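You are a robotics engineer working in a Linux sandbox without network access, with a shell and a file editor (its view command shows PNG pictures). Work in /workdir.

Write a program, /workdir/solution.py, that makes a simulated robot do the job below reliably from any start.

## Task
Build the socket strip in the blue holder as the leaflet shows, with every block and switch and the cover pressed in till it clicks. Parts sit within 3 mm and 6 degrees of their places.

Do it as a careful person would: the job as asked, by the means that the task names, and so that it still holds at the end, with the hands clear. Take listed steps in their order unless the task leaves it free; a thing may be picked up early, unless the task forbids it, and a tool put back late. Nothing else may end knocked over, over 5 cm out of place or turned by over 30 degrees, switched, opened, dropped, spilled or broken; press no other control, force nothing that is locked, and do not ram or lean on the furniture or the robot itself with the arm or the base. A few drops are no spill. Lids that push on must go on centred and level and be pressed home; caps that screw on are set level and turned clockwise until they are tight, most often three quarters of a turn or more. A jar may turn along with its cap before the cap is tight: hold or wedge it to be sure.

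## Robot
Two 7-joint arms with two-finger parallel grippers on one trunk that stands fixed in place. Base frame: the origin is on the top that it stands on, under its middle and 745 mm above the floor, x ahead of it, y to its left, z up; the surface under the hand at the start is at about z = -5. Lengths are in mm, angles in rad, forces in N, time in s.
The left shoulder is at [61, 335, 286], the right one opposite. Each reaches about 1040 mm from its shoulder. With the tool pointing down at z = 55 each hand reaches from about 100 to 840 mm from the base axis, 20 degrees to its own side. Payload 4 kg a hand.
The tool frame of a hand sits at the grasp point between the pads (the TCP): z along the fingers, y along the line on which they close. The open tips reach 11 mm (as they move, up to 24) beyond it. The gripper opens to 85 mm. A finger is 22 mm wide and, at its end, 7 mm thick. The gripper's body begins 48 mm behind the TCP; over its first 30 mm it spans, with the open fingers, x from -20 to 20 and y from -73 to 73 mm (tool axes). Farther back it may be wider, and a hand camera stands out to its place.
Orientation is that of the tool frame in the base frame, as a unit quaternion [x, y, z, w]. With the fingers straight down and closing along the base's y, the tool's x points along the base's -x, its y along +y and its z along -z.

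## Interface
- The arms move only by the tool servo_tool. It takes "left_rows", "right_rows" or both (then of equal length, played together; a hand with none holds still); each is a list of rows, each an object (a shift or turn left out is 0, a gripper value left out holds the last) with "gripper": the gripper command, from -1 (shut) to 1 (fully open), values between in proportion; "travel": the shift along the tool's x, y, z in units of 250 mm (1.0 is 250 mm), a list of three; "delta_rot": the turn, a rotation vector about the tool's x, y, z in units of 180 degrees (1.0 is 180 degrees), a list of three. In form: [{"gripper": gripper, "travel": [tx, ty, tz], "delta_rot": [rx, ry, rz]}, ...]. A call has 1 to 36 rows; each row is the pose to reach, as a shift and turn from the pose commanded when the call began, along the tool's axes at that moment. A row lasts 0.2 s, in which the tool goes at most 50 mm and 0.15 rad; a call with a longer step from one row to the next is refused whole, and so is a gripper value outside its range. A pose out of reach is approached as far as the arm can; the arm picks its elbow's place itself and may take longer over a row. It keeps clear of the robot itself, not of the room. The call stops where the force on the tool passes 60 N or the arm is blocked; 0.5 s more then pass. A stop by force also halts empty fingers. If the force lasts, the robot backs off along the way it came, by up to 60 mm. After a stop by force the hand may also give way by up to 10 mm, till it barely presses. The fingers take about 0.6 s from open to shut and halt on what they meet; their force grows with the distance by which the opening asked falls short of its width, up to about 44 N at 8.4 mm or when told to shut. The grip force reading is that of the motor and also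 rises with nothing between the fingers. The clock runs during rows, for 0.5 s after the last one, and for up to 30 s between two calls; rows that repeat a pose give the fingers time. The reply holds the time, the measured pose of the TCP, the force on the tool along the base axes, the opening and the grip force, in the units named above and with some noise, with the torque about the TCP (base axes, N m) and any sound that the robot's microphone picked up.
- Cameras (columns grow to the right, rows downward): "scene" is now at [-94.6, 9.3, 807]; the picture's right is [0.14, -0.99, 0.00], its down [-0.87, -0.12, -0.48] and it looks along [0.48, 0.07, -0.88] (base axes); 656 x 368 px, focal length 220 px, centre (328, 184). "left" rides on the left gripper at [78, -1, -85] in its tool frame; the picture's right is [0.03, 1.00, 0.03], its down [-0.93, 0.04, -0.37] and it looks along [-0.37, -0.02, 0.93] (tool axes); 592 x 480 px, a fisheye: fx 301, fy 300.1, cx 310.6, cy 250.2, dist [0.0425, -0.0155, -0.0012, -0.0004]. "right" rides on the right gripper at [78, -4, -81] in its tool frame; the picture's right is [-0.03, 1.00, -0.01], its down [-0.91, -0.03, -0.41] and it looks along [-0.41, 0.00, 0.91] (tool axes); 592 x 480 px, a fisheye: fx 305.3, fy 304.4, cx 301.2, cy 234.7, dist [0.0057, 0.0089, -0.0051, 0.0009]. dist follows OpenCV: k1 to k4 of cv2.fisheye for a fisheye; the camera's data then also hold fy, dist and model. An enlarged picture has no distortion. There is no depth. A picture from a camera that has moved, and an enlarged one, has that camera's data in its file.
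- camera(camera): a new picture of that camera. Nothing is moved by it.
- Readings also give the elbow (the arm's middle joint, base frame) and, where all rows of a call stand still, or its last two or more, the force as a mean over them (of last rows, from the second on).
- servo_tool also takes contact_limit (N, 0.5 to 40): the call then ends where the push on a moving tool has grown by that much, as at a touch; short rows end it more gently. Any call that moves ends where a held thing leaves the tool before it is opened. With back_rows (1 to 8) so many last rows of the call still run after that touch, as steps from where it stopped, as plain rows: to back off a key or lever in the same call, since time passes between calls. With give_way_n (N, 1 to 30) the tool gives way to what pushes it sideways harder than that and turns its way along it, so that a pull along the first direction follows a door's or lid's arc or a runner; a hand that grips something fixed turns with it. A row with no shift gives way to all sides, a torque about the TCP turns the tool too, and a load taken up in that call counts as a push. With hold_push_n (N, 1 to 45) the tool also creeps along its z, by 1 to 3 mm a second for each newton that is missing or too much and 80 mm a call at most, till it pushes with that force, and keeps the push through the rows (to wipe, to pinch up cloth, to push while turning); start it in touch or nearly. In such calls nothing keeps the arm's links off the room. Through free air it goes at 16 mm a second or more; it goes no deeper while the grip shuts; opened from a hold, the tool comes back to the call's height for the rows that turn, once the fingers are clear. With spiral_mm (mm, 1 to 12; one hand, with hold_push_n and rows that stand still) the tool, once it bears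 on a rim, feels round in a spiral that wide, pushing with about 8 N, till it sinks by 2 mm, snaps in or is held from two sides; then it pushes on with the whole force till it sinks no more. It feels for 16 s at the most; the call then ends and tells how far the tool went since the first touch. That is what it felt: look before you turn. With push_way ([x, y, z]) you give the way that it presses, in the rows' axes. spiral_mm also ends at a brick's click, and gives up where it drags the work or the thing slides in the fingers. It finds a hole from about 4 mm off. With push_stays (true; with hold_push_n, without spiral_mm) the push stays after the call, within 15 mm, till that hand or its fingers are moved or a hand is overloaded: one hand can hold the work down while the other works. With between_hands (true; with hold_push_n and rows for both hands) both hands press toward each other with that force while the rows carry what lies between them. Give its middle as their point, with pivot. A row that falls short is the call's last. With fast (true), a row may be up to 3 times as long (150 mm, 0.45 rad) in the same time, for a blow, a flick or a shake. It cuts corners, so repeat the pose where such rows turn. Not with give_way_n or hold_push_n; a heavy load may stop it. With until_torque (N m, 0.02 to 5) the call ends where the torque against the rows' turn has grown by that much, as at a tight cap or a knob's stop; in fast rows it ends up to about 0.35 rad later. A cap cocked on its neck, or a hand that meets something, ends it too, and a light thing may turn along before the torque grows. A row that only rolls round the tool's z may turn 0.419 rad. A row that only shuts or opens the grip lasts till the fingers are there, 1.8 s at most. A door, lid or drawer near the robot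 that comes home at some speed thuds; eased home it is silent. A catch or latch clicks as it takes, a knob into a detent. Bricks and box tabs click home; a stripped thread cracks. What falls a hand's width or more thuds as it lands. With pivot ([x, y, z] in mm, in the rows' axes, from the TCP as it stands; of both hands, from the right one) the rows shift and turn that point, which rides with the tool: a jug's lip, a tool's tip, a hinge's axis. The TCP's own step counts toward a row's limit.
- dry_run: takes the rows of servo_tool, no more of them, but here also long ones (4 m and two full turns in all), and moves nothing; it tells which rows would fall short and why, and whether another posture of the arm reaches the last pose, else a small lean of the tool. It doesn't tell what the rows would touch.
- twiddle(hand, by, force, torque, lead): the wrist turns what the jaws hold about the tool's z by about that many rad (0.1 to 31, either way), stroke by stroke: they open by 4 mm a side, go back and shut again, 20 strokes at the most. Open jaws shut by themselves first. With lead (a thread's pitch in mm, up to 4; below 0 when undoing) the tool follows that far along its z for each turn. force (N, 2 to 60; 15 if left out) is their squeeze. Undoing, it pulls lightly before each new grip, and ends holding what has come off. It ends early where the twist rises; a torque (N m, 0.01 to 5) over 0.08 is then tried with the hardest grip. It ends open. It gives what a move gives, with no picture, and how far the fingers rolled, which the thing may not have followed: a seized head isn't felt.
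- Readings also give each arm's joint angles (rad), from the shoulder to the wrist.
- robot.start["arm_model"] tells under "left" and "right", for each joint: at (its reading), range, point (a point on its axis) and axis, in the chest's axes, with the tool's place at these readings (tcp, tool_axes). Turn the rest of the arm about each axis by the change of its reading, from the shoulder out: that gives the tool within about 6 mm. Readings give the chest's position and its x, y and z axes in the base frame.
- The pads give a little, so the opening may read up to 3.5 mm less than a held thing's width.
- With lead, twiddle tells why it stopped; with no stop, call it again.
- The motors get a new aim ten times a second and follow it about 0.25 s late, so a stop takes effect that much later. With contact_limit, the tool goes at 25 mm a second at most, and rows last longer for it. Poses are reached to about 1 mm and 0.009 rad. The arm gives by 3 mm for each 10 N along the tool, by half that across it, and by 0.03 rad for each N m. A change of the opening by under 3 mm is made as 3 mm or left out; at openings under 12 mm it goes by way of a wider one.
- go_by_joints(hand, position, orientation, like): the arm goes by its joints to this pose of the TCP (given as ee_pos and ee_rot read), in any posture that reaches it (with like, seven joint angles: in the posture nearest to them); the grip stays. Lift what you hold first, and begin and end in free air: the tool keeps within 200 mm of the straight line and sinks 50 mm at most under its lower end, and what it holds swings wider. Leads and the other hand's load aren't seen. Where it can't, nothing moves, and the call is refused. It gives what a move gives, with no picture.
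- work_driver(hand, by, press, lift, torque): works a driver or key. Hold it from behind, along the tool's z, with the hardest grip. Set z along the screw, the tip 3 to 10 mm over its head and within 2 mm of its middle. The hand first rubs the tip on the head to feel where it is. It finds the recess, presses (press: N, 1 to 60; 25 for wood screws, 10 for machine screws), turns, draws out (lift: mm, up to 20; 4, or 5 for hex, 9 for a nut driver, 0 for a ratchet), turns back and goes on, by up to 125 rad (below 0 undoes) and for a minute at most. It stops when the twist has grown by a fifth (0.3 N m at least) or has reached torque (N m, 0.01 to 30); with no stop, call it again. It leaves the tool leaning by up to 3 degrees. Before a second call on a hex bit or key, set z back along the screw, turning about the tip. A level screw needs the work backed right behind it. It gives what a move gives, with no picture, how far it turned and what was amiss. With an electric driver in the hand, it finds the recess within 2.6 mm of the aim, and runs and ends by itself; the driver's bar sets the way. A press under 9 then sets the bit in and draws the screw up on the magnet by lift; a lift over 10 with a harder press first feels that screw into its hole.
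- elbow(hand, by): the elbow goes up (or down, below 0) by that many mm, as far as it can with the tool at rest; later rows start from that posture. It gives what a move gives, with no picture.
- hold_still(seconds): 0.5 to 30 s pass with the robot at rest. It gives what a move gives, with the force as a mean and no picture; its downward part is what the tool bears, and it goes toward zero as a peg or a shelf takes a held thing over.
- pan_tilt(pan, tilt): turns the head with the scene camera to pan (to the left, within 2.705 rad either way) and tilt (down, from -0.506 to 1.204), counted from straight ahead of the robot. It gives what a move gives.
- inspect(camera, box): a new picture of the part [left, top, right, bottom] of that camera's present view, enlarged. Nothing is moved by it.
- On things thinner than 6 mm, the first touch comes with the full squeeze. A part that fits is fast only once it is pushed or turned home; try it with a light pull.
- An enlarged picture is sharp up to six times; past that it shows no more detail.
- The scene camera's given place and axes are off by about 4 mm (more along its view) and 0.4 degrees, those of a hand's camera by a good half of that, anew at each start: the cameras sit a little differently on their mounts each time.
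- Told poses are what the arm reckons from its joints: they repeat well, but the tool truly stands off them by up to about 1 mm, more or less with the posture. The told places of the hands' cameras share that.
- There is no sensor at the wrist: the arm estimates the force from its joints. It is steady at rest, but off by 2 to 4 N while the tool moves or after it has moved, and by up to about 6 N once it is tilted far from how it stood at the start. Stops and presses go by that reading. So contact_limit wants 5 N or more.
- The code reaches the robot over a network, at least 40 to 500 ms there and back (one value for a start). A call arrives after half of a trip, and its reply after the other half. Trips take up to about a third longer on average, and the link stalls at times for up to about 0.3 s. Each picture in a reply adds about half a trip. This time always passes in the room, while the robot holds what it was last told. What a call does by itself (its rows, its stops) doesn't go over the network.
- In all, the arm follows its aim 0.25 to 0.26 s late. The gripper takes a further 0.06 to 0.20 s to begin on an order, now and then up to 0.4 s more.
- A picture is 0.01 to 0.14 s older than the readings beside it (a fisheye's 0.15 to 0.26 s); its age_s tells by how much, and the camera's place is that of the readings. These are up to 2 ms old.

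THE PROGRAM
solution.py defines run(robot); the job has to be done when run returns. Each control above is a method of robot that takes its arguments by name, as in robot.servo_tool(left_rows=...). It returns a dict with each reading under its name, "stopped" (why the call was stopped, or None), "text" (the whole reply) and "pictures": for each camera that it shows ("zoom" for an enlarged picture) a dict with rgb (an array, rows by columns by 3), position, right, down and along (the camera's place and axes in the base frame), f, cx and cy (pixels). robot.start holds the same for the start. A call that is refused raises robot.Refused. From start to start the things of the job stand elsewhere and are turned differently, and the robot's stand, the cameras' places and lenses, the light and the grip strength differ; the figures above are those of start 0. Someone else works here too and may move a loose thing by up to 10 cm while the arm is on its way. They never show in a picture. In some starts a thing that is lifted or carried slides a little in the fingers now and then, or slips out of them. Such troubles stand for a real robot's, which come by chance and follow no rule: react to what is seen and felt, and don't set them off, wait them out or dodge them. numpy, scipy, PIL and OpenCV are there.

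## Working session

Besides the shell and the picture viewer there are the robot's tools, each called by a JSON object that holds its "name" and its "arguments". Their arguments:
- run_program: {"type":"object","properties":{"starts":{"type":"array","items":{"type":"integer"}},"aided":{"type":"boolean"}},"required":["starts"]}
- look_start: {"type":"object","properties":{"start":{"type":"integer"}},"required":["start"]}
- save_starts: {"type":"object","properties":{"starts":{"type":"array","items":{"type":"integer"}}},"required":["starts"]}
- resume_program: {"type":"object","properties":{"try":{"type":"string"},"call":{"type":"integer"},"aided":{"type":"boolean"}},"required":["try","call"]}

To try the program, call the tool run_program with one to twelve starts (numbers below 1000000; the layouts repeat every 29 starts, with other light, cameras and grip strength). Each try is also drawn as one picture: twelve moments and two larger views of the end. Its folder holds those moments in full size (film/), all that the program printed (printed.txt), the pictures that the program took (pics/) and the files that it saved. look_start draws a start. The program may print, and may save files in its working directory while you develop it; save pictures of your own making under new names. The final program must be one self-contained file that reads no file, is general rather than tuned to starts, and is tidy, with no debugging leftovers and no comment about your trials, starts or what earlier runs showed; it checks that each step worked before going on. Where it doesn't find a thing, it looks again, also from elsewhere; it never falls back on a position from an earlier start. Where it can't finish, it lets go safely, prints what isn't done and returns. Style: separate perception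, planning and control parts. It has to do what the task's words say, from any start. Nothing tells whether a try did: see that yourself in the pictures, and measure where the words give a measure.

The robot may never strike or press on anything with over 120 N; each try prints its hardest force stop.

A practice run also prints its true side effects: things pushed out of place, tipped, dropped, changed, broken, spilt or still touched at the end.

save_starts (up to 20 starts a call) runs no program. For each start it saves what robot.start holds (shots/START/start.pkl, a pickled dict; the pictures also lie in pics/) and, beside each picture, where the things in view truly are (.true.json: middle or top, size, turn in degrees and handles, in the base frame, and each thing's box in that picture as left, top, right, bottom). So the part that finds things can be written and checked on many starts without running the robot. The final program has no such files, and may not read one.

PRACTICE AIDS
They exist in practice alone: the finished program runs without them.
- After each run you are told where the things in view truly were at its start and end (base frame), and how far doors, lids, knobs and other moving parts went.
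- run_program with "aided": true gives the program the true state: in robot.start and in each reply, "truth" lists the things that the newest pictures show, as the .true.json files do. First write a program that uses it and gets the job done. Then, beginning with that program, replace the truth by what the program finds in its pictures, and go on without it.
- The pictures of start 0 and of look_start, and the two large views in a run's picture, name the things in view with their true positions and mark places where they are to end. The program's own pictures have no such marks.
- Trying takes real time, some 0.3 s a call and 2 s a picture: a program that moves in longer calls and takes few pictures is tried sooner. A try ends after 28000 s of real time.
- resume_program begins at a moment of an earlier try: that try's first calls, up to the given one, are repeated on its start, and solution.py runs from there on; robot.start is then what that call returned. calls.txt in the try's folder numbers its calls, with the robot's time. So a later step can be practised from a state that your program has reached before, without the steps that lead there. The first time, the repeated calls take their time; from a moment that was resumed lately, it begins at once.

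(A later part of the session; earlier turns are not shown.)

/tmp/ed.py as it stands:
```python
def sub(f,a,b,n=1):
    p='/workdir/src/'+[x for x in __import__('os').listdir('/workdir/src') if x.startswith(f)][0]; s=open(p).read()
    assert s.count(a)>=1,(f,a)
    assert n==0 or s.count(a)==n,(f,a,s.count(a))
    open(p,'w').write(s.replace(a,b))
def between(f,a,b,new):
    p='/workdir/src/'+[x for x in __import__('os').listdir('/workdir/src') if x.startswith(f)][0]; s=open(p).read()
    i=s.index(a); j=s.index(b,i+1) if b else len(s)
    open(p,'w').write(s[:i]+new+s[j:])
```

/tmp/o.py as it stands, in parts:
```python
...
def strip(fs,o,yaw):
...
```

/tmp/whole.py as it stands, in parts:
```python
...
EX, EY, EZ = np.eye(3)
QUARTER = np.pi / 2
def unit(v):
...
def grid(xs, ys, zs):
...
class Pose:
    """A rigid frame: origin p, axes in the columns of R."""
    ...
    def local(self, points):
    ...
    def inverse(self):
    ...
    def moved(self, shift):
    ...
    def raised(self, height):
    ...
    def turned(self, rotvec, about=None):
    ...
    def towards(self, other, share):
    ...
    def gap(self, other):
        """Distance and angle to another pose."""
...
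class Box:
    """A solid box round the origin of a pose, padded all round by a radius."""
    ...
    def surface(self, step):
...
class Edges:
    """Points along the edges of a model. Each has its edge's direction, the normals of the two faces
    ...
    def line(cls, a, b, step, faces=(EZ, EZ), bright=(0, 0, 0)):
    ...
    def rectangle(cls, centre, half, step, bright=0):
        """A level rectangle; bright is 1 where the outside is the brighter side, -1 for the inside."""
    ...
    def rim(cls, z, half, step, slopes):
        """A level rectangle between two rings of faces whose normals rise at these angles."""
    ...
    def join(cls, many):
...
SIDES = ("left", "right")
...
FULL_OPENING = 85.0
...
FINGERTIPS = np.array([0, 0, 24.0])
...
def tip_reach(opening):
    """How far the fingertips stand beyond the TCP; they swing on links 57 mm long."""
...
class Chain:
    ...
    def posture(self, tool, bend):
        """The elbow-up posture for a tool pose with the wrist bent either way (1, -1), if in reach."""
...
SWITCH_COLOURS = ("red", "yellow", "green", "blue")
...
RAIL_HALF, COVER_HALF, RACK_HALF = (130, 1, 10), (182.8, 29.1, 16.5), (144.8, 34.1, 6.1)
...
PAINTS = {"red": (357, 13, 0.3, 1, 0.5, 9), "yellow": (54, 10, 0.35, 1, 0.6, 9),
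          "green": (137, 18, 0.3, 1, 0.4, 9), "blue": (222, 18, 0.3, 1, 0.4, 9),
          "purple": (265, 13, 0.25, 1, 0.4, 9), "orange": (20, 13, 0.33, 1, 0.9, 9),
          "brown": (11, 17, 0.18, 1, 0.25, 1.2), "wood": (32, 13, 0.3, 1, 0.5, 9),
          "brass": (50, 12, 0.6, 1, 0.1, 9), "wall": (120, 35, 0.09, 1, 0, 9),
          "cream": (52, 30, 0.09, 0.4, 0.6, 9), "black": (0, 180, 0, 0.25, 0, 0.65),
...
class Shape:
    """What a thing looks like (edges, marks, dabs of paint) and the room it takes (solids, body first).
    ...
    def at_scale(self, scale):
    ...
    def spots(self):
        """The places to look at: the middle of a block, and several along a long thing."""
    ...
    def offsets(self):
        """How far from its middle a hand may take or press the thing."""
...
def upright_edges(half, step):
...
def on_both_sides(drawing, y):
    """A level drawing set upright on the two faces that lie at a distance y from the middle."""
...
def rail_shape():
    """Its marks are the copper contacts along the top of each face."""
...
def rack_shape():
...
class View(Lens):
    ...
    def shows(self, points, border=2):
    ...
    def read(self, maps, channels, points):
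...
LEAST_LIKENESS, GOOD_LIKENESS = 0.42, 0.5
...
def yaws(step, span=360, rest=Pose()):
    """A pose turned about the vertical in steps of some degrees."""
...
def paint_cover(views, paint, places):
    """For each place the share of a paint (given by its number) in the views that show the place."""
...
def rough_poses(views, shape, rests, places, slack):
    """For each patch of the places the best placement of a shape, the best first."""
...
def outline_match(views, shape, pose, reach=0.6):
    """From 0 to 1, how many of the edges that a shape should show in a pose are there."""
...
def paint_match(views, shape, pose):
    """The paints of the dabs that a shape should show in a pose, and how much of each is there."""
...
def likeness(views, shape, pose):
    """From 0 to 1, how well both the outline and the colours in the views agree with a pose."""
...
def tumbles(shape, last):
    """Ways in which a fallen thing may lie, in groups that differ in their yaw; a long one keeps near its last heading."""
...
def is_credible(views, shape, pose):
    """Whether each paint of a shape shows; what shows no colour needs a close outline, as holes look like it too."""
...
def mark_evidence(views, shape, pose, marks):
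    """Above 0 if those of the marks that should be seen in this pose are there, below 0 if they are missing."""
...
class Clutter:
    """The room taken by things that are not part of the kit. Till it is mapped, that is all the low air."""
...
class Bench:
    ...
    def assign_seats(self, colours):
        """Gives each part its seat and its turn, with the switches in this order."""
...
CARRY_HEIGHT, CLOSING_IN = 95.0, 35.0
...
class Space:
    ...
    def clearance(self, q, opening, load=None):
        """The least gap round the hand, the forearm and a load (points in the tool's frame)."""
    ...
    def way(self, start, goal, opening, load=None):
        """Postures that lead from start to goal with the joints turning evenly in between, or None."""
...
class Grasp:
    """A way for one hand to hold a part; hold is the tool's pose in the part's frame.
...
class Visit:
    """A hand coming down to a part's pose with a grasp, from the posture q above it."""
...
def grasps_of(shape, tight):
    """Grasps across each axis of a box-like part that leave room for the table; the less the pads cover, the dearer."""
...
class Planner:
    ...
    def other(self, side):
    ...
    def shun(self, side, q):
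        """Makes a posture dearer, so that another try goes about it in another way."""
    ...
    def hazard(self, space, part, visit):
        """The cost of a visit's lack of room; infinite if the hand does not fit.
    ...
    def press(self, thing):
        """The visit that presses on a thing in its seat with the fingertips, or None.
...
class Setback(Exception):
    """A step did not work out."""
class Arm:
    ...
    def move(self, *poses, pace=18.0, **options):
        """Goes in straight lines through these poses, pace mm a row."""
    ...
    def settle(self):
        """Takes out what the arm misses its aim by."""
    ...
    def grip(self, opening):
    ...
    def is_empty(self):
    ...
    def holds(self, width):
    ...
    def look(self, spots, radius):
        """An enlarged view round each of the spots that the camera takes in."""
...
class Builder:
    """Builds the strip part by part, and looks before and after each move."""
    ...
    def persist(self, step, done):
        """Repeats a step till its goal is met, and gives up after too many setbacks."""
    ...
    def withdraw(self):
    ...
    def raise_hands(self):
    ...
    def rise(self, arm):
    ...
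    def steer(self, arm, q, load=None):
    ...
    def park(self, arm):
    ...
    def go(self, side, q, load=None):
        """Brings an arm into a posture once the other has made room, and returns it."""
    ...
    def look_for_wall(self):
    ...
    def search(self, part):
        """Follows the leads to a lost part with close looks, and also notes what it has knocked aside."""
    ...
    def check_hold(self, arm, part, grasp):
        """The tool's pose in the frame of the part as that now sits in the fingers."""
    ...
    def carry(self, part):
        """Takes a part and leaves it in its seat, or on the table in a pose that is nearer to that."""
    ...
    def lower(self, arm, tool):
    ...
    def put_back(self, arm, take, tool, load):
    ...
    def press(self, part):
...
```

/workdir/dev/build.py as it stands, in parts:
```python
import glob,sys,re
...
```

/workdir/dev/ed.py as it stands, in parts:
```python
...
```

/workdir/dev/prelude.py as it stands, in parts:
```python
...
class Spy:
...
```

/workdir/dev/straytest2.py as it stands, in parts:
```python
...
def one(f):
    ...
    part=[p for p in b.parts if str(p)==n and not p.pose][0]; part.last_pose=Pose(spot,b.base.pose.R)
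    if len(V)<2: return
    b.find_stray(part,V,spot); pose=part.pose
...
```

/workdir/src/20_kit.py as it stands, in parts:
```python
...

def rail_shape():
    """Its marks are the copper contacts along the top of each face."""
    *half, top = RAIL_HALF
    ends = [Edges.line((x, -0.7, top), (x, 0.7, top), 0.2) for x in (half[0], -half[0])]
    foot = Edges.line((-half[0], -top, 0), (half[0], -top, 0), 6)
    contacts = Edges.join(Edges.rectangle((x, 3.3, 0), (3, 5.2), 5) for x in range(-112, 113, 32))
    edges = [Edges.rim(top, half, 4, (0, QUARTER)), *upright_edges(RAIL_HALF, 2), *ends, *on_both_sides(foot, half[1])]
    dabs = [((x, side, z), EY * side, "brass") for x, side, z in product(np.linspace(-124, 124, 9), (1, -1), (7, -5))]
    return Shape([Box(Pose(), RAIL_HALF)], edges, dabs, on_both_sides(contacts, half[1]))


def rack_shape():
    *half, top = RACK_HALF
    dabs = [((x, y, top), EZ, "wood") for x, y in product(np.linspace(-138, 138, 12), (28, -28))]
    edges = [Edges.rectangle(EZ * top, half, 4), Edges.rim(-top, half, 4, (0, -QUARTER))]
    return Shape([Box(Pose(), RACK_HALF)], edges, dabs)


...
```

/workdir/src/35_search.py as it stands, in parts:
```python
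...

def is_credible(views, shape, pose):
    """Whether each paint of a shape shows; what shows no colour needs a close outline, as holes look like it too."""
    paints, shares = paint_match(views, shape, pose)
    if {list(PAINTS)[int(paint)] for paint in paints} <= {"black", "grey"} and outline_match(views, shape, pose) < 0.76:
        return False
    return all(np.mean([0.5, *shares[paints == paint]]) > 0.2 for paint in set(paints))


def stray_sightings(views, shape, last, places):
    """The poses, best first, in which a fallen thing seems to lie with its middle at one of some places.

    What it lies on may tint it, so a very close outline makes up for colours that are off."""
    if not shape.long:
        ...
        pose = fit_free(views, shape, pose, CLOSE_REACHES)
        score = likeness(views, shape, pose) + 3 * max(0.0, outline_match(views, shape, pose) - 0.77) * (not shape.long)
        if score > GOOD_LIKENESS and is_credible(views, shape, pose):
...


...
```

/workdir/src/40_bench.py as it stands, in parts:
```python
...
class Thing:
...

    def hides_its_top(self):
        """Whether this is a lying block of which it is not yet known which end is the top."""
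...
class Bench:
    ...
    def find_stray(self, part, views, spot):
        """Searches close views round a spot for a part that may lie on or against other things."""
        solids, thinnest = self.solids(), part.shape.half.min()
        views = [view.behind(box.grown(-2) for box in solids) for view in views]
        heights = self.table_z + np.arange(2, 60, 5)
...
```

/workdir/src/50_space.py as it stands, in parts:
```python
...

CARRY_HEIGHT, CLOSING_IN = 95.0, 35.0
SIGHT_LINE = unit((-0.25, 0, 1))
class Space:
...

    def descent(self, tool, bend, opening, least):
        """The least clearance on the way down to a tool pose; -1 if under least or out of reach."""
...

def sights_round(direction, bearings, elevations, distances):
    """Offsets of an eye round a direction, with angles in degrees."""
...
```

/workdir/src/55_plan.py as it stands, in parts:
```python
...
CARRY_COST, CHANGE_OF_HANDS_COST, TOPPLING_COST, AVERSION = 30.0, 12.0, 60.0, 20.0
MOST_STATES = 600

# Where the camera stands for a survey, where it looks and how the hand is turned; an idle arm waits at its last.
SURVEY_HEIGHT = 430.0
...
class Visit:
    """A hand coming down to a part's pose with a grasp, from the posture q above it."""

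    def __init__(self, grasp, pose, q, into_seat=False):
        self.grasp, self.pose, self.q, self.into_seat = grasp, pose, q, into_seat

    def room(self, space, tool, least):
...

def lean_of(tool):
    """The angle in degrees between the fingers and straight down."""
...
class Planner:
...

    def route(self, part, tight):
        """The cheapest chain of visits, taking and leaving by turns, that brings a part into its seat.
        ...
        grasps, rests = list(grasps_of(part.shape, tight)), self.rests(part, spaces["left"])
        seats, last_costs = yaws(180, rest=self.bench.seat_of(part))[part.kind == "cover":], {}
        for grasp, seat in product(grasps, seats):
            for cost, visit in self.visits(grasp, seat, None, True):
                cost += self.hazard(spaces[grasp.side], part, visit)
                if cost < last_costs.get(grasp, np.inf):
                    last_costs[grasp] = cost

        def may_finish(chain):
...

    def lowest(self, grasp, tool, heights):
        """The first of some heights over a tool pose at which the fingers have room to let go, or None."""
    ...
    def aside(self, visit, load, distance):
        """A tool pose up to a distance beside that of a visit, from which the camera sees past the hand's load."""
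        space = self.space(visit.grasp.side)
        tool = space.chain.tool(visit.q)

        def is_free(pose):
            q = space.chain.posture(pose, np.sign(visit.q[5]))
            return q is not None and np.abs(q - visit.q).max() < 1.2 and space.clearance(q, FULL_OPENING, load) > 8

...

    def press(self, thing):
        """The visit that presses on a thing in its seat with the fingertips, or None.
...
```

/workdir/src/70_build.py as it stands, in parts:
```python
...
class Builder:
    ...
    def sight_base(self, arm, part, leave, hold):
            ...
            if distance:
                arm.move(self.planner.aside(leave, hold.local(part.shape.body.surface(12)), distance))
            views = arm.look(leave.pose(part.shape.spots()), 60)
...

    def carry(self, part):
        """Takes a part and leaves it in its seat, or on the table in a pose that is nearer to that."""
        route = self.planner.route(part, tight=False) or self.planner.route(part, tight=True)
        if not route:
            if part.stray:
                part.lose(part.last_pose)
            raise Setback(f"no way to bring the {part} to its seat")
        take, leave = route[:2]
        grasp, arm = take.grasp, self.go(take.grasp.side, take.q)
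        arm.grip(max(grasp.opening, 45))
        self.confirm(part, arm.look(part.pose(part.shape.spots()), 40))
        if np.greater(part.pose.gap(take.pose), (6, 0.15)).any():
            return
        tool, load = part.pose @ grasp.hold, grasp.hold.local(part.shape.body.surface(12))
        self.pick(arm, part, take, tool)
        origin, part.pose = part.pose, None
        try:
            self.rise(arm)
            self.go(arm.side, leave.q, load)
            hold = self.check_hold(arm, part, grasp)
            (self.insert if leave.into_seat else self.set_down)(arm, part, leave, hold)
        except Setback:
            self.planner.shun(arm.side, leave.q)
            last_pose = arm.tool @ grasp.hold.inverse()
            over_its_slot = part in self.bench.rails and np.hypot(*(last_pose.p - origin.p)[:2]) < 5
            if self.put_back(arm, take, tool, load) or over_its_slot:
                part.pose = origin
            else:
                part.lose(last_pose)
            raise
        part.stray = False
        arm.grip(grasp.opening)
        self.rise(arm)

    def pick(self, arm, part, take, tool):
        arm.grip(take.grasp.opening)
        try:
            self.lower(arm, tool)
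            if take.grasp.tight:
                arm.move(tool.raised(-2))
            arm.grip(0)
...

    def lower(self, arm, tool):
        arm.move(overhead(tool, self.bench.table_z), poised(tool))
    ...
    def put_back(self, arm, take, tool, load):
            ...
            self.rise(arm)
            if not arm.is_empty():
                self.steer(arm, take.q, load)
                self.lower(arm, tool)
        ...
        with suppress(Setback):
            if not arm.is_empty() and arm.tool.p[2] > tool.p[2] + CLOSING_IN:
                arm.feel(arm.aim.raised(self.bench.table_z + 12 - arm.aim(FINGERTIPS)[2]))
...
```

```bash
cd /workdir && cp /tmp/src_056/40_bench.py src/ && cat > /tmp/e3.py <<'E'
exec(open('/workdir/dev/ed.py').read())
between('20','def rail_shape():','def rack_shape():','''def rail_shape():
    *half, top = RAIL_HALF
    ends = [Edges.line((x, -0.7, top), (x, 0.7, top), 0.2) for x in (half[0], -half[0])]
    edges = [Edges.rim(top, half, 4, (0, QUARTER)), *upright_edges(RAIL_HALF, 2), *ends]
    dabs = [((x, side, z), EY * side, "brass") for x, side, z in product(np.linspace(-124, 124, 9), (1, -1), (7, -5))]
    return Shape([Box(Pose(), RAIL_HALF)], edges, dabs)


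def fallen_rail_shape():
    """Out of a slot, a rail also shows its foot; the copper contacts on its faces mark its top."""
    (solids, edges, dabs, _), (x, y, z) = rail_shape().nominal, RAIL_HALF
    foot = Edges.line((-x, -z, 0), (x, -z, 0), 5)
    contacts = Edges.join(Edges.rectangle((place, 3.3, 0), (3, 5.2), 5) for place in range(-112, 113, 32))
    return Shape(solids, edges + on_both_sides(foot, y), dabs, on_both_sides(contacts, y))


''')
sub('40','''        solids, thinnest = self.solids(), part.shape.half.min()
''','''        if part in self.rails:
            part.shape = fallen_rail_shape().at_scale(self.scale)
        solids, thinnest = self.solids(), part.shape.half.min()
''')
# space
sub('50','CARRY_HEIGHT, CLOSING_IN = 95.0, 35.0','CARRY_HEIGHT, CLOSING_IN, STANDING_BACK = 95.0, 35.0, 130.0')
sub('50','''    def descent(self, tool''','''    def is_open(self, start, tool, load):
        """Whether the arm can get from a posture to a tool pose close by, and has room there and half way."""
        postures = [self.chain.posture(self.chain.tool(start).towards(tool, share), np.sign(start[5])) for share in (1, 0.5)]
        return all(q is not None and np.abs(q - start).max() < 1.2 and self.clearance(q, FULL_OPENING, load) > 8
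                   for q in postures)

    def descent(self, tool''')
sub('50','''def sights_round(''','''def backed(tool):
    """Where a hand waits while the other comes to or leaves a thing that they pass in the air."""
    return tool @ Pose(-STANDING_BACK * EZ)


def sights_round(''')
# plan
sub('55','MOST_STATES = 600\n','''MOST_STATES = 600
MEETING_SPOTS, GAP_BETWEEN_GRASPS = grid((380, 280, 460), (0, -150, 150), (130, 260)).reshape(-1, 3), 55.0
''')
sub('55','''    """A hand coming down to a part's pose with a grasp, from the posture q above it."""

    def __init__(self, grasp, pose, q, into_seat=False):
        self.grasp, self.pose, self.q, self.into_seat = grasp, pose, q, into_seat
''','''    """A hand coming down to a part's pose with a grasp, from the posture q above it."""

    def __init__(self, grasp, pose, q, into_seat=False, in_air=False):
        self.grasp, self.pose, self.q, self.into_seat, self.in_air = grasp, pose, q, into_seat, in_air
''')
sub('55','''def lean_of(tool):''','''def edge_grasps_of(shape):
    """Grasps with the very tips of the fingers across the edges of a strip."""
    width = 2 * shape.half[2]
    for side, closing, approach, offset in product(SIDES, (EZ, -EZ), (EY, -EY), shape.offsets()):
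        R = np.array([np.cross(closing, approach), closing, approach]).T
        yield Grasp(side, Pose(EX * offset - approach * tip_reach(width), R), width, (offset / 12) ** 2, True)


def may_meet(one, other):
    """Whether two hands have room to hold a long part with these grasps at once."""
    points = [FINGERTIPS, -90 * EZ]
    return one.side != other.side and np.abs(one.hold(points)[:, :1] - other.hold(points)[:, 0]).min() > GAP_BETWEEN_GRASPS


def lean_of(tool):''')
sub('55','''    def route(self, part, tight):''','''    def safe_visits(self, spaces, part, grasps, poses, into_seat):
        """The visits to some poses for which there is room, each with its cost, the cheapest first."""
        options = [(cost + self.hazard(spaces[grasp.side], part, visit), visit) for grasp, pose in product(grasps, poses)
                   for cost, visit in self.visits(grasp, pose, None, into_seat)]
        return sorted((option for option in options if option[0] < np.inf), key=lambda option: option[0])

    def route(self, part, tight):''')
sub('55','''        seats, last_costs = yaws(180, rest=self.bench.seat_of(part))[part.kind == "cover":], {}
        for grasp, seat in product(grasps, seats):
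            for cost, visit in self.visits(grasp, seat, None, True):
                cost += self.hazard(spaces[grasp.side], part, visit)
                if cost < last_costs.get(grasp, np.inf):
                    last_costs[grasp] = cost
''','''        seats = yaws(180, rest=self.bench.seat_of(part))[part.kind == "cover":]
        last_costs = {visit.grasp: cost for cost, visit in reversed(self.safe_visits(spaces, part, grasps, seats, True))}
''')
sub('55','''    def lowest(self, grasp''','''    def relay(self, part):
        """The chain of visits by which one hand picks up a rail that lies flat and the other takes it over; or None."""
        if part not in self.bench.rails:
            return None
        spaces, seats = {side: self.space(side, [part]) for side in SIDES}, yaws(180, rest=self.bench.seat_of(part))
        takes = self.safe_visits(spaces, part, edge_grasps_of(part.shape), [part.pose.raised(4)], False)
        leaves = self.safe_visits(spaces, part, grasps_of(part.shape, False), seats, True)
        for (_, take), (_, leave) in sorted(product(takes, leaves), key=lambda pair: pair[0][0] + pair[1][0]):
            meeting = may_meet(take.grasp, leave.grasp) and self.meeting(spaces, part, (take.grasp, leave.grasp))
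            if meeting:
                log('relay', [(v.grasp.side[0], round(lean_of(v.pose @ v.grasp.hold)), v.grasp.hold(FINGERTIPS).round().tolist(), v.pose.p.round().tolist()) for v in (take, *meeting, leave)])  #dbg
                return [take, *meeting, leave]
        return None

    def meeting(self, spaces, part, grasps):
        """A visit for each grasp to a pose in the air that the hands come at from their own sides; or None."""
        fingers = {grasp.side: grasp.hold.R[:, 2] for grasp in grasps}
        across, up = unit(fingers["right"] - fingers["left"]), -unit(fingers["right"] + fingers["left"])
        for yaw, spot in product((0, 0.5, -0.5), MEETING_SPOTS + self.bench.table_z * EZ):
            pose, visits = Pose(spot, [np.cross(across, up), across, up]).turned(EZ * yaw), []
            for grasp in grasps:
                space, tool, load = spaces[grasp.side], pose @ grasp.hold, part.load(grasp.hold)
                postures = sorted(self.postures(grasp.side, backed(tool)), key=lambda option: option[0])
                visits += [Visit(grasp, pose, q, in_air=True) for _, q in postures
                           if space.clearance(q, FULL_OPENING, load) > 15 and space.is_open(q, tool, load)][:1]
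            if len(visits) == 2:
                return visits
        return None

    def lowest(self, grasp''')
between('55','''        space = self.space(visit.grasp.side)
        tool = space.chain.tool(visit.q)
''','''    def press(self''','''        space = self.space(visit.grasp.side)
        tool = space.chain.tool(visit.q)
        poses = [tool.moved(tool.R[:, 1] * distance * share) for share in (1, -1, 0.8, -0.8, 0.5, -0.5)]
        return next((pose for pose in poses if space.is_open(visit.q, pose, load)), tool)

''')
sub('40','''    def hides_its_top(self):''','''    def load(self, hold):
        """Points on its surface in the frame of a tool that holds it."""
        return hold.local(self.shape.body.surface(12))

    def hides_its_top(self):''')
sub('70','hold.local(part.shape.body.surface(12)), distance','part.load(hold), distance')
between('70','    def carry(self, part):','    def lower(self','''    def carry(self, part):
        """Takes a part and leaves it in its seat, or on the table in a pose that is nearer to that."""
        route = self.planner.route(part, tight=False) or self.planner.relay(part) or self.planner.route(part, tight=True)
        if not route:
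            if part.stray:
                part.lose(part.last_pose)
            raise Setback(f"no way to bring the {part} to its seat")
        take, leave, *later = route
        arm = self.go(take.grasp.side, take.q)
        arm.grip(max(take.grasp.opening, 45))
        self.confirm(part, arm.look(part.pose(part.shape.spots()), 40))
        if np.greater(part.pose.gap(take.pose), (6, 0.15)).any():
            return
        self.pick(arm, part, take)
        if leave.in_air:
            self.deliver(part, take, leave, partial(self.hand_over, later[0]))
            take, leave = later
        self.deliver(part, take, leave, self.insert if leave.into_seat else self.set_down)

    def pick(self, arm, part, take):
        tool = part.pose @ take.grasp.hold
        arm.grip(take.grasp.opening)
        try:
            self.lower(arm, tool)
            if take.grasp.tight:
                arm.move(tool.raised(-2))
            log('at', arm.tool.p - tool.p, arm.force)  #dbg
            arm.grip(0)
            log('grip', take.grasp.width, arm.opening)  #dbg
            if not arm.holds(take.grasp.width):
                raise Setback(f"the fingers missed the {part}")
        except Setback:
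            self.planner.shun(arm.side, take.q)
            part.lose(part.pose)
            arm.grip(take.grasp.opening)
            raise

    def deliver(self, part, take, leave, place):
        """Brings the part that a hand has just taken to its next visit, places it there and lets go."""
        grasp, arm, origin, part.pose = take.grasp, self.arms[take.grasp.side], part.pose, None
        try:
            self.rise(arm)
            self.go(arm.side, leave.q, part.load(grasp.hold))
            place(arm, part, leave, self.check_hold(arm, part, grasp))
        except Setback:
            self.planner.shun(arm.side, leave.q)
            last_pose = arm.tool @ grasp.hold.inverse()
            over_its_slot = part in self.bench.rails and not part.stray and np.hypot(*(last_pose.p - origin.p)[:2]) < 5
            if self.put_back(arm, take, origin @ grasp.hold, part.load(grasp.hold)) or over_its_slot:
                part.pose = origin
            else:
                part.lose(last_pose)
            raise
        part.stray = leave.in_air
        arm.grip(grasp.opening)
        if leave.in_air:
            with suppress(Setback):
                arm.move(backed(arm.aim))
        self.rise(arm)

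    def hand_over(self, take, giver, part, leave, hold):
        """Holds a part out, and has the other hand take hold of it too."""
        taker = self.arms[take.grasp.side]
        self.steer(taker, take.q)
        part.pose, waiting = leave.pose, taker.aim
        try:
            giver.move(leave.pose @ hold)
            giver.settle()
            self.pick(taker, part, take)
        except Setback:
            taker.move(waiting)
            self.park(taker)
            raise

''')
sub('70','''            if not arm.is_empty():
                self.steer''','''            if not (arm.is_empty() or take.in_air):
                self.steer''')
sub('70','''not arm.is_empty() and arm.tool.p[2] > tool.p[2] + CLOSING_IN:''','''not arm.is_empty() and (take.in_air or arm.tool.p[2] > tool.p[2] + CLOSING_IN):''')
E
python /tmp/e3.py; cat dev/plantest.py | head -40; python dev/straytest2.py '056_start139/k00*' '056_start139/k01*' '042_start43/k006' '049_start100/k00*' '049_start111/k009' '051_start115/k*' '056_start148/k01*'
```

```text
exec(open('/workdir/dev/common.py').read())
class A:
    def __init__(s,h,m): s.side=h; s.chain=Chain(h); s.mount=m
    @property
    def tool(s): return s.chain.tool(s.q)
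LOG=[]
def log(*a): LOG.append(a)
def load(s):
    b=pickle.load(open(f'/workdir/data/bench{s%29}.pkl','rb')); arms={h:A(h,b.mounts[h]) for h in SIDES}
    b.rescale(b.scale); P=Planner(b,arms); rng=np.random.default_rng(s)
    for h in SIDES: arms[h].q=P.waiting[h]
    b.assign_seats(SWITCH_COLOURS); b.touched=True; b.clutter.spots=b.clutter.spots[b.clutter.spots[:,0]>20]
    for p in b.blocks: p.pose.p[2]=b.table_z+np.abs(p.pose.R[2])@p.shape.half
    if s>=29:
        if s>=290:
            g=Pose(np.array([rng.uniform(165,290),np.clip(b.base.pose.p[1]+rng.uniform(-20,60),100,440),b.base.pose.p[2]]),turn(EZ*np.radians(rng.uniform(-97,-83))))@b.base.pose.inverse()
            for t in [b.base,b.rack,b.cover,b.leaflet]+b.rails: t.pose=g@t.pose
        places=[p.pose.p*[1,1,0] for p in b.blocks]; rng.shuffle(places)
        for p in b.blocks: p.pose=None
        for p,c in zip(b.blocks,places):
            sp=P.space('left'); R=block_rests(p.shape)
            for k in range(999):
                r=R[rng.integers(12)] if rng.random()<(.8 if p.kind=='outlet' else .25) else R[rng.integers(12,len(R))]
                r=r.turned(EZ*rng.uniform(0,7)).moved(c+[*rng.normal(0,.5*k,2),b.table_z]); pts=p.shape.body.placed(r).surface(6)
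                if sp.gaps(pts).min()>9 and r.p[0]>5 and min(x.distance(pts).min() for x in Chain('left').column)>25: break
            p.pose=r
    return b,P,arms
def short(r): return ''.join(v.grasp.side[0].upper()*(i%2==0)+'>'*(i%2)+str(round(lean_of(v.pose@v.grasp.hold))) for i,v in enumerate(r)) if r else 'NONE'
def f(s):
    b,P,arms=load(s); out=[]; n=0; T=time.time(); right=0
    for p in b.order:
        t=time.time(); r=(P.route(p,False) or P.route(p,True)); t=time.time()-t; was=p.pose.p.round()
        if r: h=r[-1].grasp.side; arms[h].q=r[-1].q; P.other(h).q=P.waiting[P.other(h).side]; n+=len(r)//2
        p.pose=b.base.pose@p.seat; pr=P.press(p); p.seated=p.entered=True
        if pr: h=pr.grasp.side; arms[h].q=pr.q; P.other(h).q=P.waiting[P.other(h).side]; right+=h=='right'
        if not r or not pr or p.shape.slender or t>8 or len(r)>6 or 'v' in sys.argv: out.append(f"{p}{was[:2].astype(int) if not r else ''}:{short(r)}{'T'*bool(r and r[-1].grasp.tight)}[{r[-1].grasp.hold(FINGERTIPS)[0] if r else 0:.0f}]({t:.0f}s)p{pr and pr.grasp.side[0]}{pr and round(lean_of(pr.grasp.hold))}")
    print(s,b.base.pose.p[:2].round(),n,'carries',right,'right presses',f'{time.time()-T:.0f}s',' '.join(out),flush=True)
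if __name__=='__main__':
    a=[int(a) for a in sys.argv[1:] if a!='v']; pmap(f,range(*a) if len(a)==2 else a)
056_start139/k006 rail err [] like 0.68 out 0.91 fine 0.91 marks 0.44 paint [0.69] [259. 138.  20.] [ 0.    1.   -0.03] low 18
056_start139/k008 rail err [] like 0.66 out 0.89 fine 0.89 marks 0.42 paint [0.67] [258. 138.  20.] [0.01 1.   0.03] low 18
056_start139/k010 rail err [] like 0.68 out 0.89 fine 0.89 marks 0.45 paint [0.71] [259. 138.  20.] [-0.    1.    0.03] low 18
056_start139/k012 rail err [] like 0.80 out 0.91 fine 0.91 marks 0.44 paint [0.85] [259. 138.  20.] [ 0.    1.   -0.02] low 18
056_start139/k014 rail err [] like 0.68 out 0.90 fine 0.90 marks 0.43 paint [0.7] [258. 138.  20.] [ 0.    1.   -0.01] low 19
056_start139/k016 rail err [] like 0.68 out 0.91 fine 0.91 marks 0.45 paint [0.69] [259. 138.  19.] [-0.    1.   -0.03] low 18
056_start139/k018 rail err [] like 0.81 out 0.91 fine 0.91 marks 0.46 paint [0.88] [259. 138.  19.] [ 0.    1.   -0.05] low 18
042_start43/k006 rail err [] like 0.52 out 0.87 fine 0.87 marks 0.40 paint [0.49] [301. 225.   8.] [0.   0.02 1.  ] low 4
049_start100/k006 rail err [] like 0.49 out 0.81 fine 0.81 marks 0.40 paint [0.51] [351. 241.   6.] [0.01 0.09 1.  ] low 4
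049_start111/k009 rail err [] like 0.47 out 0.86 fine 0.86 marks 0.49 paint [0.43] [339. 232.   9.] [-0.01  0.03  1.  ] low 4
051_start115/k006 rail err [] like 0.50 out 0.77 fine 0.77 marks -0.00 paint [0.57] [264. 471.   6.] [-0.    0.99  0.17] low 10
051_start115/k008 rail err [] like 0.41 out 0.66 fine 0.66 marks -0.11 paint [0.54] [265. 461.   4.] [-0.03 -0.99 -0.14] low 5
051_start115/k010 rail err [] like 0.48 out 0.66 fine 0.66 marks 0.40 paint [0.66] [261. 429.   5.] [ 0.01 -0.31  0.95] low 2
051_start115/k018 rail err [] like 0.46 out 0.63 fine 0.63 marks 0.38 paint [0.67] [292. 438.   6.] [-0.   -0.24  0.97] low 3
051_start115/k023 rail err [] like 0.80 out 0.84 fine 0.84 marks 0.45 paint [0.95] [297. 439.   6.] [-0.   -1.    0.06] low 11
051_start115/k025 rail err [] like 0.77 out 0.85 fine 0.85 marks 0.45 paint [0.88] [297. 439.   6.] [-0.   -1.    0.04] low 12
051_start115/k027 rail err [] like 0.79 out 0.86 fine 0.86 marks 0.45 paint [0.91] [297. 439.   6.] [-0.   -1.    0.05] low 11
051_start115/k029 rail err [] like 0.82 out 0.85 fine 0.85 marks 0.47 paint [0.96] [297. 439.   6.] [-0.   -1.    0.07] low 12
051_start115/k031 rail err [] like 0.75 out 0.86 fine 0.86 marks 0.47 paint [0.85] [297. 439.   6.] [ 0.   -1.    0.04] low 12
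051_start115/k035 rail err [] like 0.84 out 0.85 fine 0.85 marks 0.43 paint [1.0] [297. 439.   6.] [-0.   -1.   -0.05] low 12
051_start115/k033 rail err [] like 0.81 out 0.89 fine 0.89 marks 0.45 paint [0.89] [297. 439.   6.] [ 0.   -1.    0.02] low 12
056_start148/k011 rail err [] like 0.85 out 0.89 fine 0.89 marks 0.35 paint [0.98] [251. 378.  21.] [ 0.01 -0.08  1.  ] low 10
```

```bash
cd /workdir && cat > /tmp/e4.py <<'E'
exec(open('/workdir/dev/ed.py').read())
between('35','def is_credible','def stray_sightings','''def is_credible(views, shape, pose):
    """Whether each paint of a shape shows. What shows no colour needs a close outline, as holes look like it too,
    and a long thing needs its marks, as there are many long edges."""
    paints, shares = paint_match(views, shape, pose)
    if {list(PAINTS)[int(paint)] for paint in paints} <= {"black", "grey"} and outline_match(views, shape, pose) < 0.76:
        return False
    if shape.long and mark_evidence(views, shape, pose, shape.marks) < 0.12:
        return False
    return all(np.mean([0.5, *shares[paints == paint]]) > 0.2 for paint in set(paints))


''')
sub('35',' - 0.77) * (not shape.long)',' - 0.77)')
E
python /tmp/e4.py; sed -i 's/^    if len(V)<2: return/    if len(V)<2 or (os.environ.get("LONG") and not part.shape.long): return/' dev/straytest2.py;  LONG=1 python dev/straytest2.py '027*/k*' '029*/k*' '042_start43/k006' '049_start100/k00*' '049_start111/k009' '051_start115/k0[01]*' '052_start151/k*' | cut -c1-170
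cat > dev/exp_flat.py <<'E'

def run(robot):
    robot = Spy(robot); B = Builder(robot); b = B.bench
    rng = np.random.default_rng(int(abs(sum(robot.start['left_ee_pos']) * 10 + robot.start['pictures']['scene']['rgb'].sum() % 1000)))
    for arm in B.arms.values():
        with suppress(Setback):
            arm.move(arm.aim.raised(max(0.0, Clutter.TALL + 70 - arm.aim.p[2])))
    B.look_for_wall()
    B.persist(B.survey, lambda: b.base.pose); B.persist(B.touch_base, lambda: b.touched); b.assign_seats(SWITCH_COLOURS)
    for part in b.order[:2]:
        try:
            B.planner.shunned.clear()
            take = B.planner.route(part, False)[0]; g = take.grasp; arm = B.go(g.side, take.q); arm.grip(max(g.opening, 45))
            B.confirm(part, arm.look(part.pose(part.shape.spots()), 40))
            B.pick(arm, part, take); origin, part.pose = part.pose, None; B.rise(arm)
            seat = (b.base.pose @ part.seat).p; load = part.load(g.hold)
            for _ in range(30):
                p = origin.p + (seat - origin.p) * rng.uniform(.1, 1.1)
                o = B.planner.postures(g.side, arm.aim.moved((p - origin.p) * [1, 1, 0]))
                o.sort(key=lambda x: x[0])
                if o and B.planner.space(g.side).clearance(o[0][1], g.opening, load) > 5: break
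            B.go(g.side, o[0][1], load); arm.grip(13); robot.hold_still(seconds=1.5)
            part.lose(arm.tool @ g.hold.inverse()); log('DROPPED', part.last_pose.p)
            B.search(part)
            B.persist(partial(B.advance, part), lambda: part.seated)
            print('rail seated')
        except Setback as e:
            log('SETBACK FINAL', e); print('gave up', e); B.raise_hands()
    B.withdraw()
MOST_SETBACKS = 4
E
python dev/build.py dev/exp_flat.py
```

```text
027_start3/k004 rail err 3 like 0.72 out 0.89 fine 0.89 marks 0.35 paint [0.76] [321. 375.  10.] [ 0.   -0.47  0.88] low 0
027_start3/k006 rail err 2 like 0.76 out 0.89 fine 0.89 marks 0.33 paint [0.82] [344. 376.  15.] [-0.    1.   -0.01] low 13
027_start3/k008 cover err 180 like 0.56 out 0.65 fine 0.65 marks 0.13 paint [0.67, 0.85] [292. 456.  33.] [-0.02  0.45  0.89] low 1
027_start4/k004 rail err 1 like 0.63 out 0.83 fine 0.83 marks 0.42 paint [0.71] [297. 273.   6.] [-0.01 -0.07  1.  ] low -0
027_start4/k006 rail err 0 like 0.46 out 0.88 fine 0.88 marks 0.34 paint [0.4] [306. 274.  18.] [-0.    0.14  0.99] low 13
027_start4/k008 cover err 2 like 0.57 out 0.91 fine 0.91 marks 0.66 paint [0.35, 0.63] [276. 263.  28.] [-0.   -0.09  1.  ] low 13
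027_start5/k053 cover err 64 like 0.66 out 0.89 fine 0.89 marks 0.58 paint [0.21, 0.92] [332. 168.  21.] [-0.    0.55  0.84] low -0
027_start6/k048 cover MISSED
027_start7/k004 rail err 30 like 0.51 out 0.74 fine 0.74 marks 0.42 paint [0.63] [320. 197.  11.] [-0.   -0.04  1.  ] low 4
027_start7/k006 rail err 0 like 0.73 out 0.91 fine 0.91 marks 0.43 paint [0.76] [285. 169.   7.] [-0.   -1.   -0.05] low 8
027_start7/k008 cover MISSED
027_start8/k004 rail err 2 like 0.73 out 0.86 fine 0.86 marks 0.14 paint [0.82] [313. 248.  15.] [-0.    0.14  0.99] low 11
027_start8/k006 rail err 1 like 0.64 out 0.70 fine 0.70 marks 0.49 paint [0.89] [275. 253.  -2.] [-0.   -0.89 -0.46] low -1
027_start8/k008 cover MISSED
042_start43/k006 rail err [] like 0.52 out 0.87 fine 0.87 marks 0.40 paint [0.49] [301. 225.   8.] [0.   0.02 1.  ] low 4
049_start100/k006 rail err [] like 0.49 out 0.81 fine 0.81 marks 0.40 paint [0.51] [351. 241.   6.] [0.01 0.09 1.  ] low 4
049_start111/k009 rail err [] like 0.47 out 0.86 fine 0.86 marks 0.49 paint [0.43] [339. 232.   9.] [-0.01  0.03  1.  ] low 4
051_start115/k006 rail err [] like 0.36 out 0.68 fine 0.68 marks 0.32 paint [0.41] [260. 427.   4.] [ 0.02 -0.32  0.95] low -1
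051_start115/k010 rail err [] like 0.48 out 0.66 fine 0.66 marks 0.40 paint [0.66] [261. 429.   5.] [ 0.01 -0.31  0.95] low 2
051_start115/k018 rail err [] like 0.46 out 0.63 fine 0.63 marks 0.38 paint [0.67] [292. 438.   6.] [-0.   -0.24  0.97] low 3
2526 lines
```

```bash
cd /workdir && cat > /tmp/e5.py <<'E'
exec(open('/workdir/dev/ed.py').read())
between('35','def stray_sightings','def mark_evidence','''def credible_fits(views, shape, poses):
    """Refines rough poses of a fallen thing, and gives the credible ones with their merits, the best first.

    What it lies on may tint it, so a very close outline makes up for colours that are off."""
    fits = []
    for pose in (fit_free(views, shape, pose, CLOSE_REACHES) for pose in poses):
        score = likeness(views, shape, pose) + 3 * max(0.0, outline_match(views, shape, pose) - 0.77)
        if score > GOOD_LIKENESS and is_credible(views, shape, pose):
            fits.append((score + 0.3 * mark_evidence(views, shape, pose, shape.marks), pose))
    return sorted(fits, key=lambda fit: -fit[0])


def stray_sightings(views, shape, last, places):
    """The poses, best first, in which a fallen thing seems to lie with its middle at one of some places."""
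    if not shape.long:
        places = places[sum(paint_cover(views, paint, places) for paint in set(shape.dabs[:, 6])) > 0.35]
    rough = [pose for rests in tumbles(shape, last) for pose in rough_poses(views, shape, rests, places, 3)[:4]]
    fits = credible_fits(views, shape, [last, *rough])
    if fits and shape.long:
        fits += credible_fits(views, shape, [fits[0][1] @ Pose(EX * shift) for shift in range(-64, 65, 8)])
    log('strays', len(places), sorted([round(float(s[0]), 2) for s in fits])[::-1][:8])  #dbg
    return [pose for _, pose in sorted(fits, key=lambda fit: -fit[0])]


''')
E
python /tmp/e5.py; LONG=1 python dev/straytest2.py '027*/k*' '029*/k*' '042_start43/k006' '049_start100/k00*' '049_start111/k009' '051_start115/k0[01]*' '052_start151/k*' | cut -c1-170; python dev/build.py dev/exp_flat.py
```

```text
027_start3/k006 rail err 2 like 0.76 out 0.89 fine 0.89 marks 0.33 paint [0.82] [344. 376.  15.] [-0.    1.   -0.01] low 13
027_start3/k004 rail err 3 like 0.72 out 0.89 fine 0.89 marks 0.35 paint [0.76] [321. 375.  10.] [ 0.   -0.47  0.88] low 0
027_start3/k008 cover err 180 like 0.56 out 0.65 fine 0.65 marks 0.13 paint [0.67, 0.85] [292. 456.  33.] [-0.02  0.45  0.89] low 1
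027_start4/k004 rail err 1 like 0.63 out 0.83 fine 0.83 marks 0.42 paint [0.71] [297. 273.   6.] [-0.01 -0.07  1.  ] low -0
027_start4/k006 rail err 0 like 0.46 out 0.88 fine 0.88 marks 0.34 paint [0.4] [306. 274.  18.] [-0.    0.14  0.99] low 13
027_start4/k008 cover err 2 like 0.57 out 0.91 fine 0.91 marks 0.66 paint [0.35, 0.63] [276. 263.  28.] [-0.   -0.09  1.  ] low 13
027_start5/k053 cover err 64 like 0.66 out 0.89 fine 0.89 marks 0.58 paint [0.21, 0.92] [332. 168.  21.] [-0.    0.55  0.84] low -0
027_start6/k048 cover MISSED
027_start7/k004 rail err 6 like 0.53 out 0.74 fine 0.74 marks 0.29 paint [0.65] [318. 173.  11.] [-0.   -0.06  1.  ] low 4
027_start7/k006 rail err 0 like 0.73 out 0.91 fine 0.91 marks 0.43 paint [0.76] [285. 169.   7.] [-0.   -1.   -0.05] low 8
027_start8/k004 rail err 2 like 0.73 out 0.86 fine 0.86 marks 0.14 paint [0.82] [313. 248.  15.] [-0.    0.14  0.99] low 11
027_start7/k008 cover MISSED
027_start8/k006 rail err 1 like 0.64 out 0.70 fine 0.70 marks 0.49 paint [0.89] [275. 253.  -2.] [-0.   -0.89 -0.46] low -1
027_start8/k008 cover MISSED
042_start43/k006 rail err [] like 0.51 out 0.87 fine 0.87 marks 0.40 paint [0.48] [301. 225.   8.] [0.   0.03 1.  ] low 4
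049_start100/k006 rail err [] like 0.49 out 0.81 fine 0.81 marks 0.40 paint [0.51] [351. 241.   6.] [0.01 0.09 1.  ] low 4
049_start111/k009 rail err [] like 0.47 out 0.86 fine 0.86 marks 0.49 paint [0.43] [339. 232.   9.] [-0.01  0.03  1.  ] low 4
051_start115/k006 rail err [] like 0.36 out 0.68 fine 0.68 marks 0.32 paint [0.41] [260. 427.   4.] [ 0.02 -0.32  0.95] low -1
051_start115/k010 rail err [] like 0.48 out 0.66 fine 0.66 marks 0.40 paint [0.66] [261. 429.   5.] [ 0.01 -0.31  0.95] low 2
051_start115/k018 rail err [] like 0.46 out 0.63 fine 0.63 marks 0.38 paint [0.67] [292. 438.   6.] [-0.   -0.24  0.97] low 3
2534 lines
```

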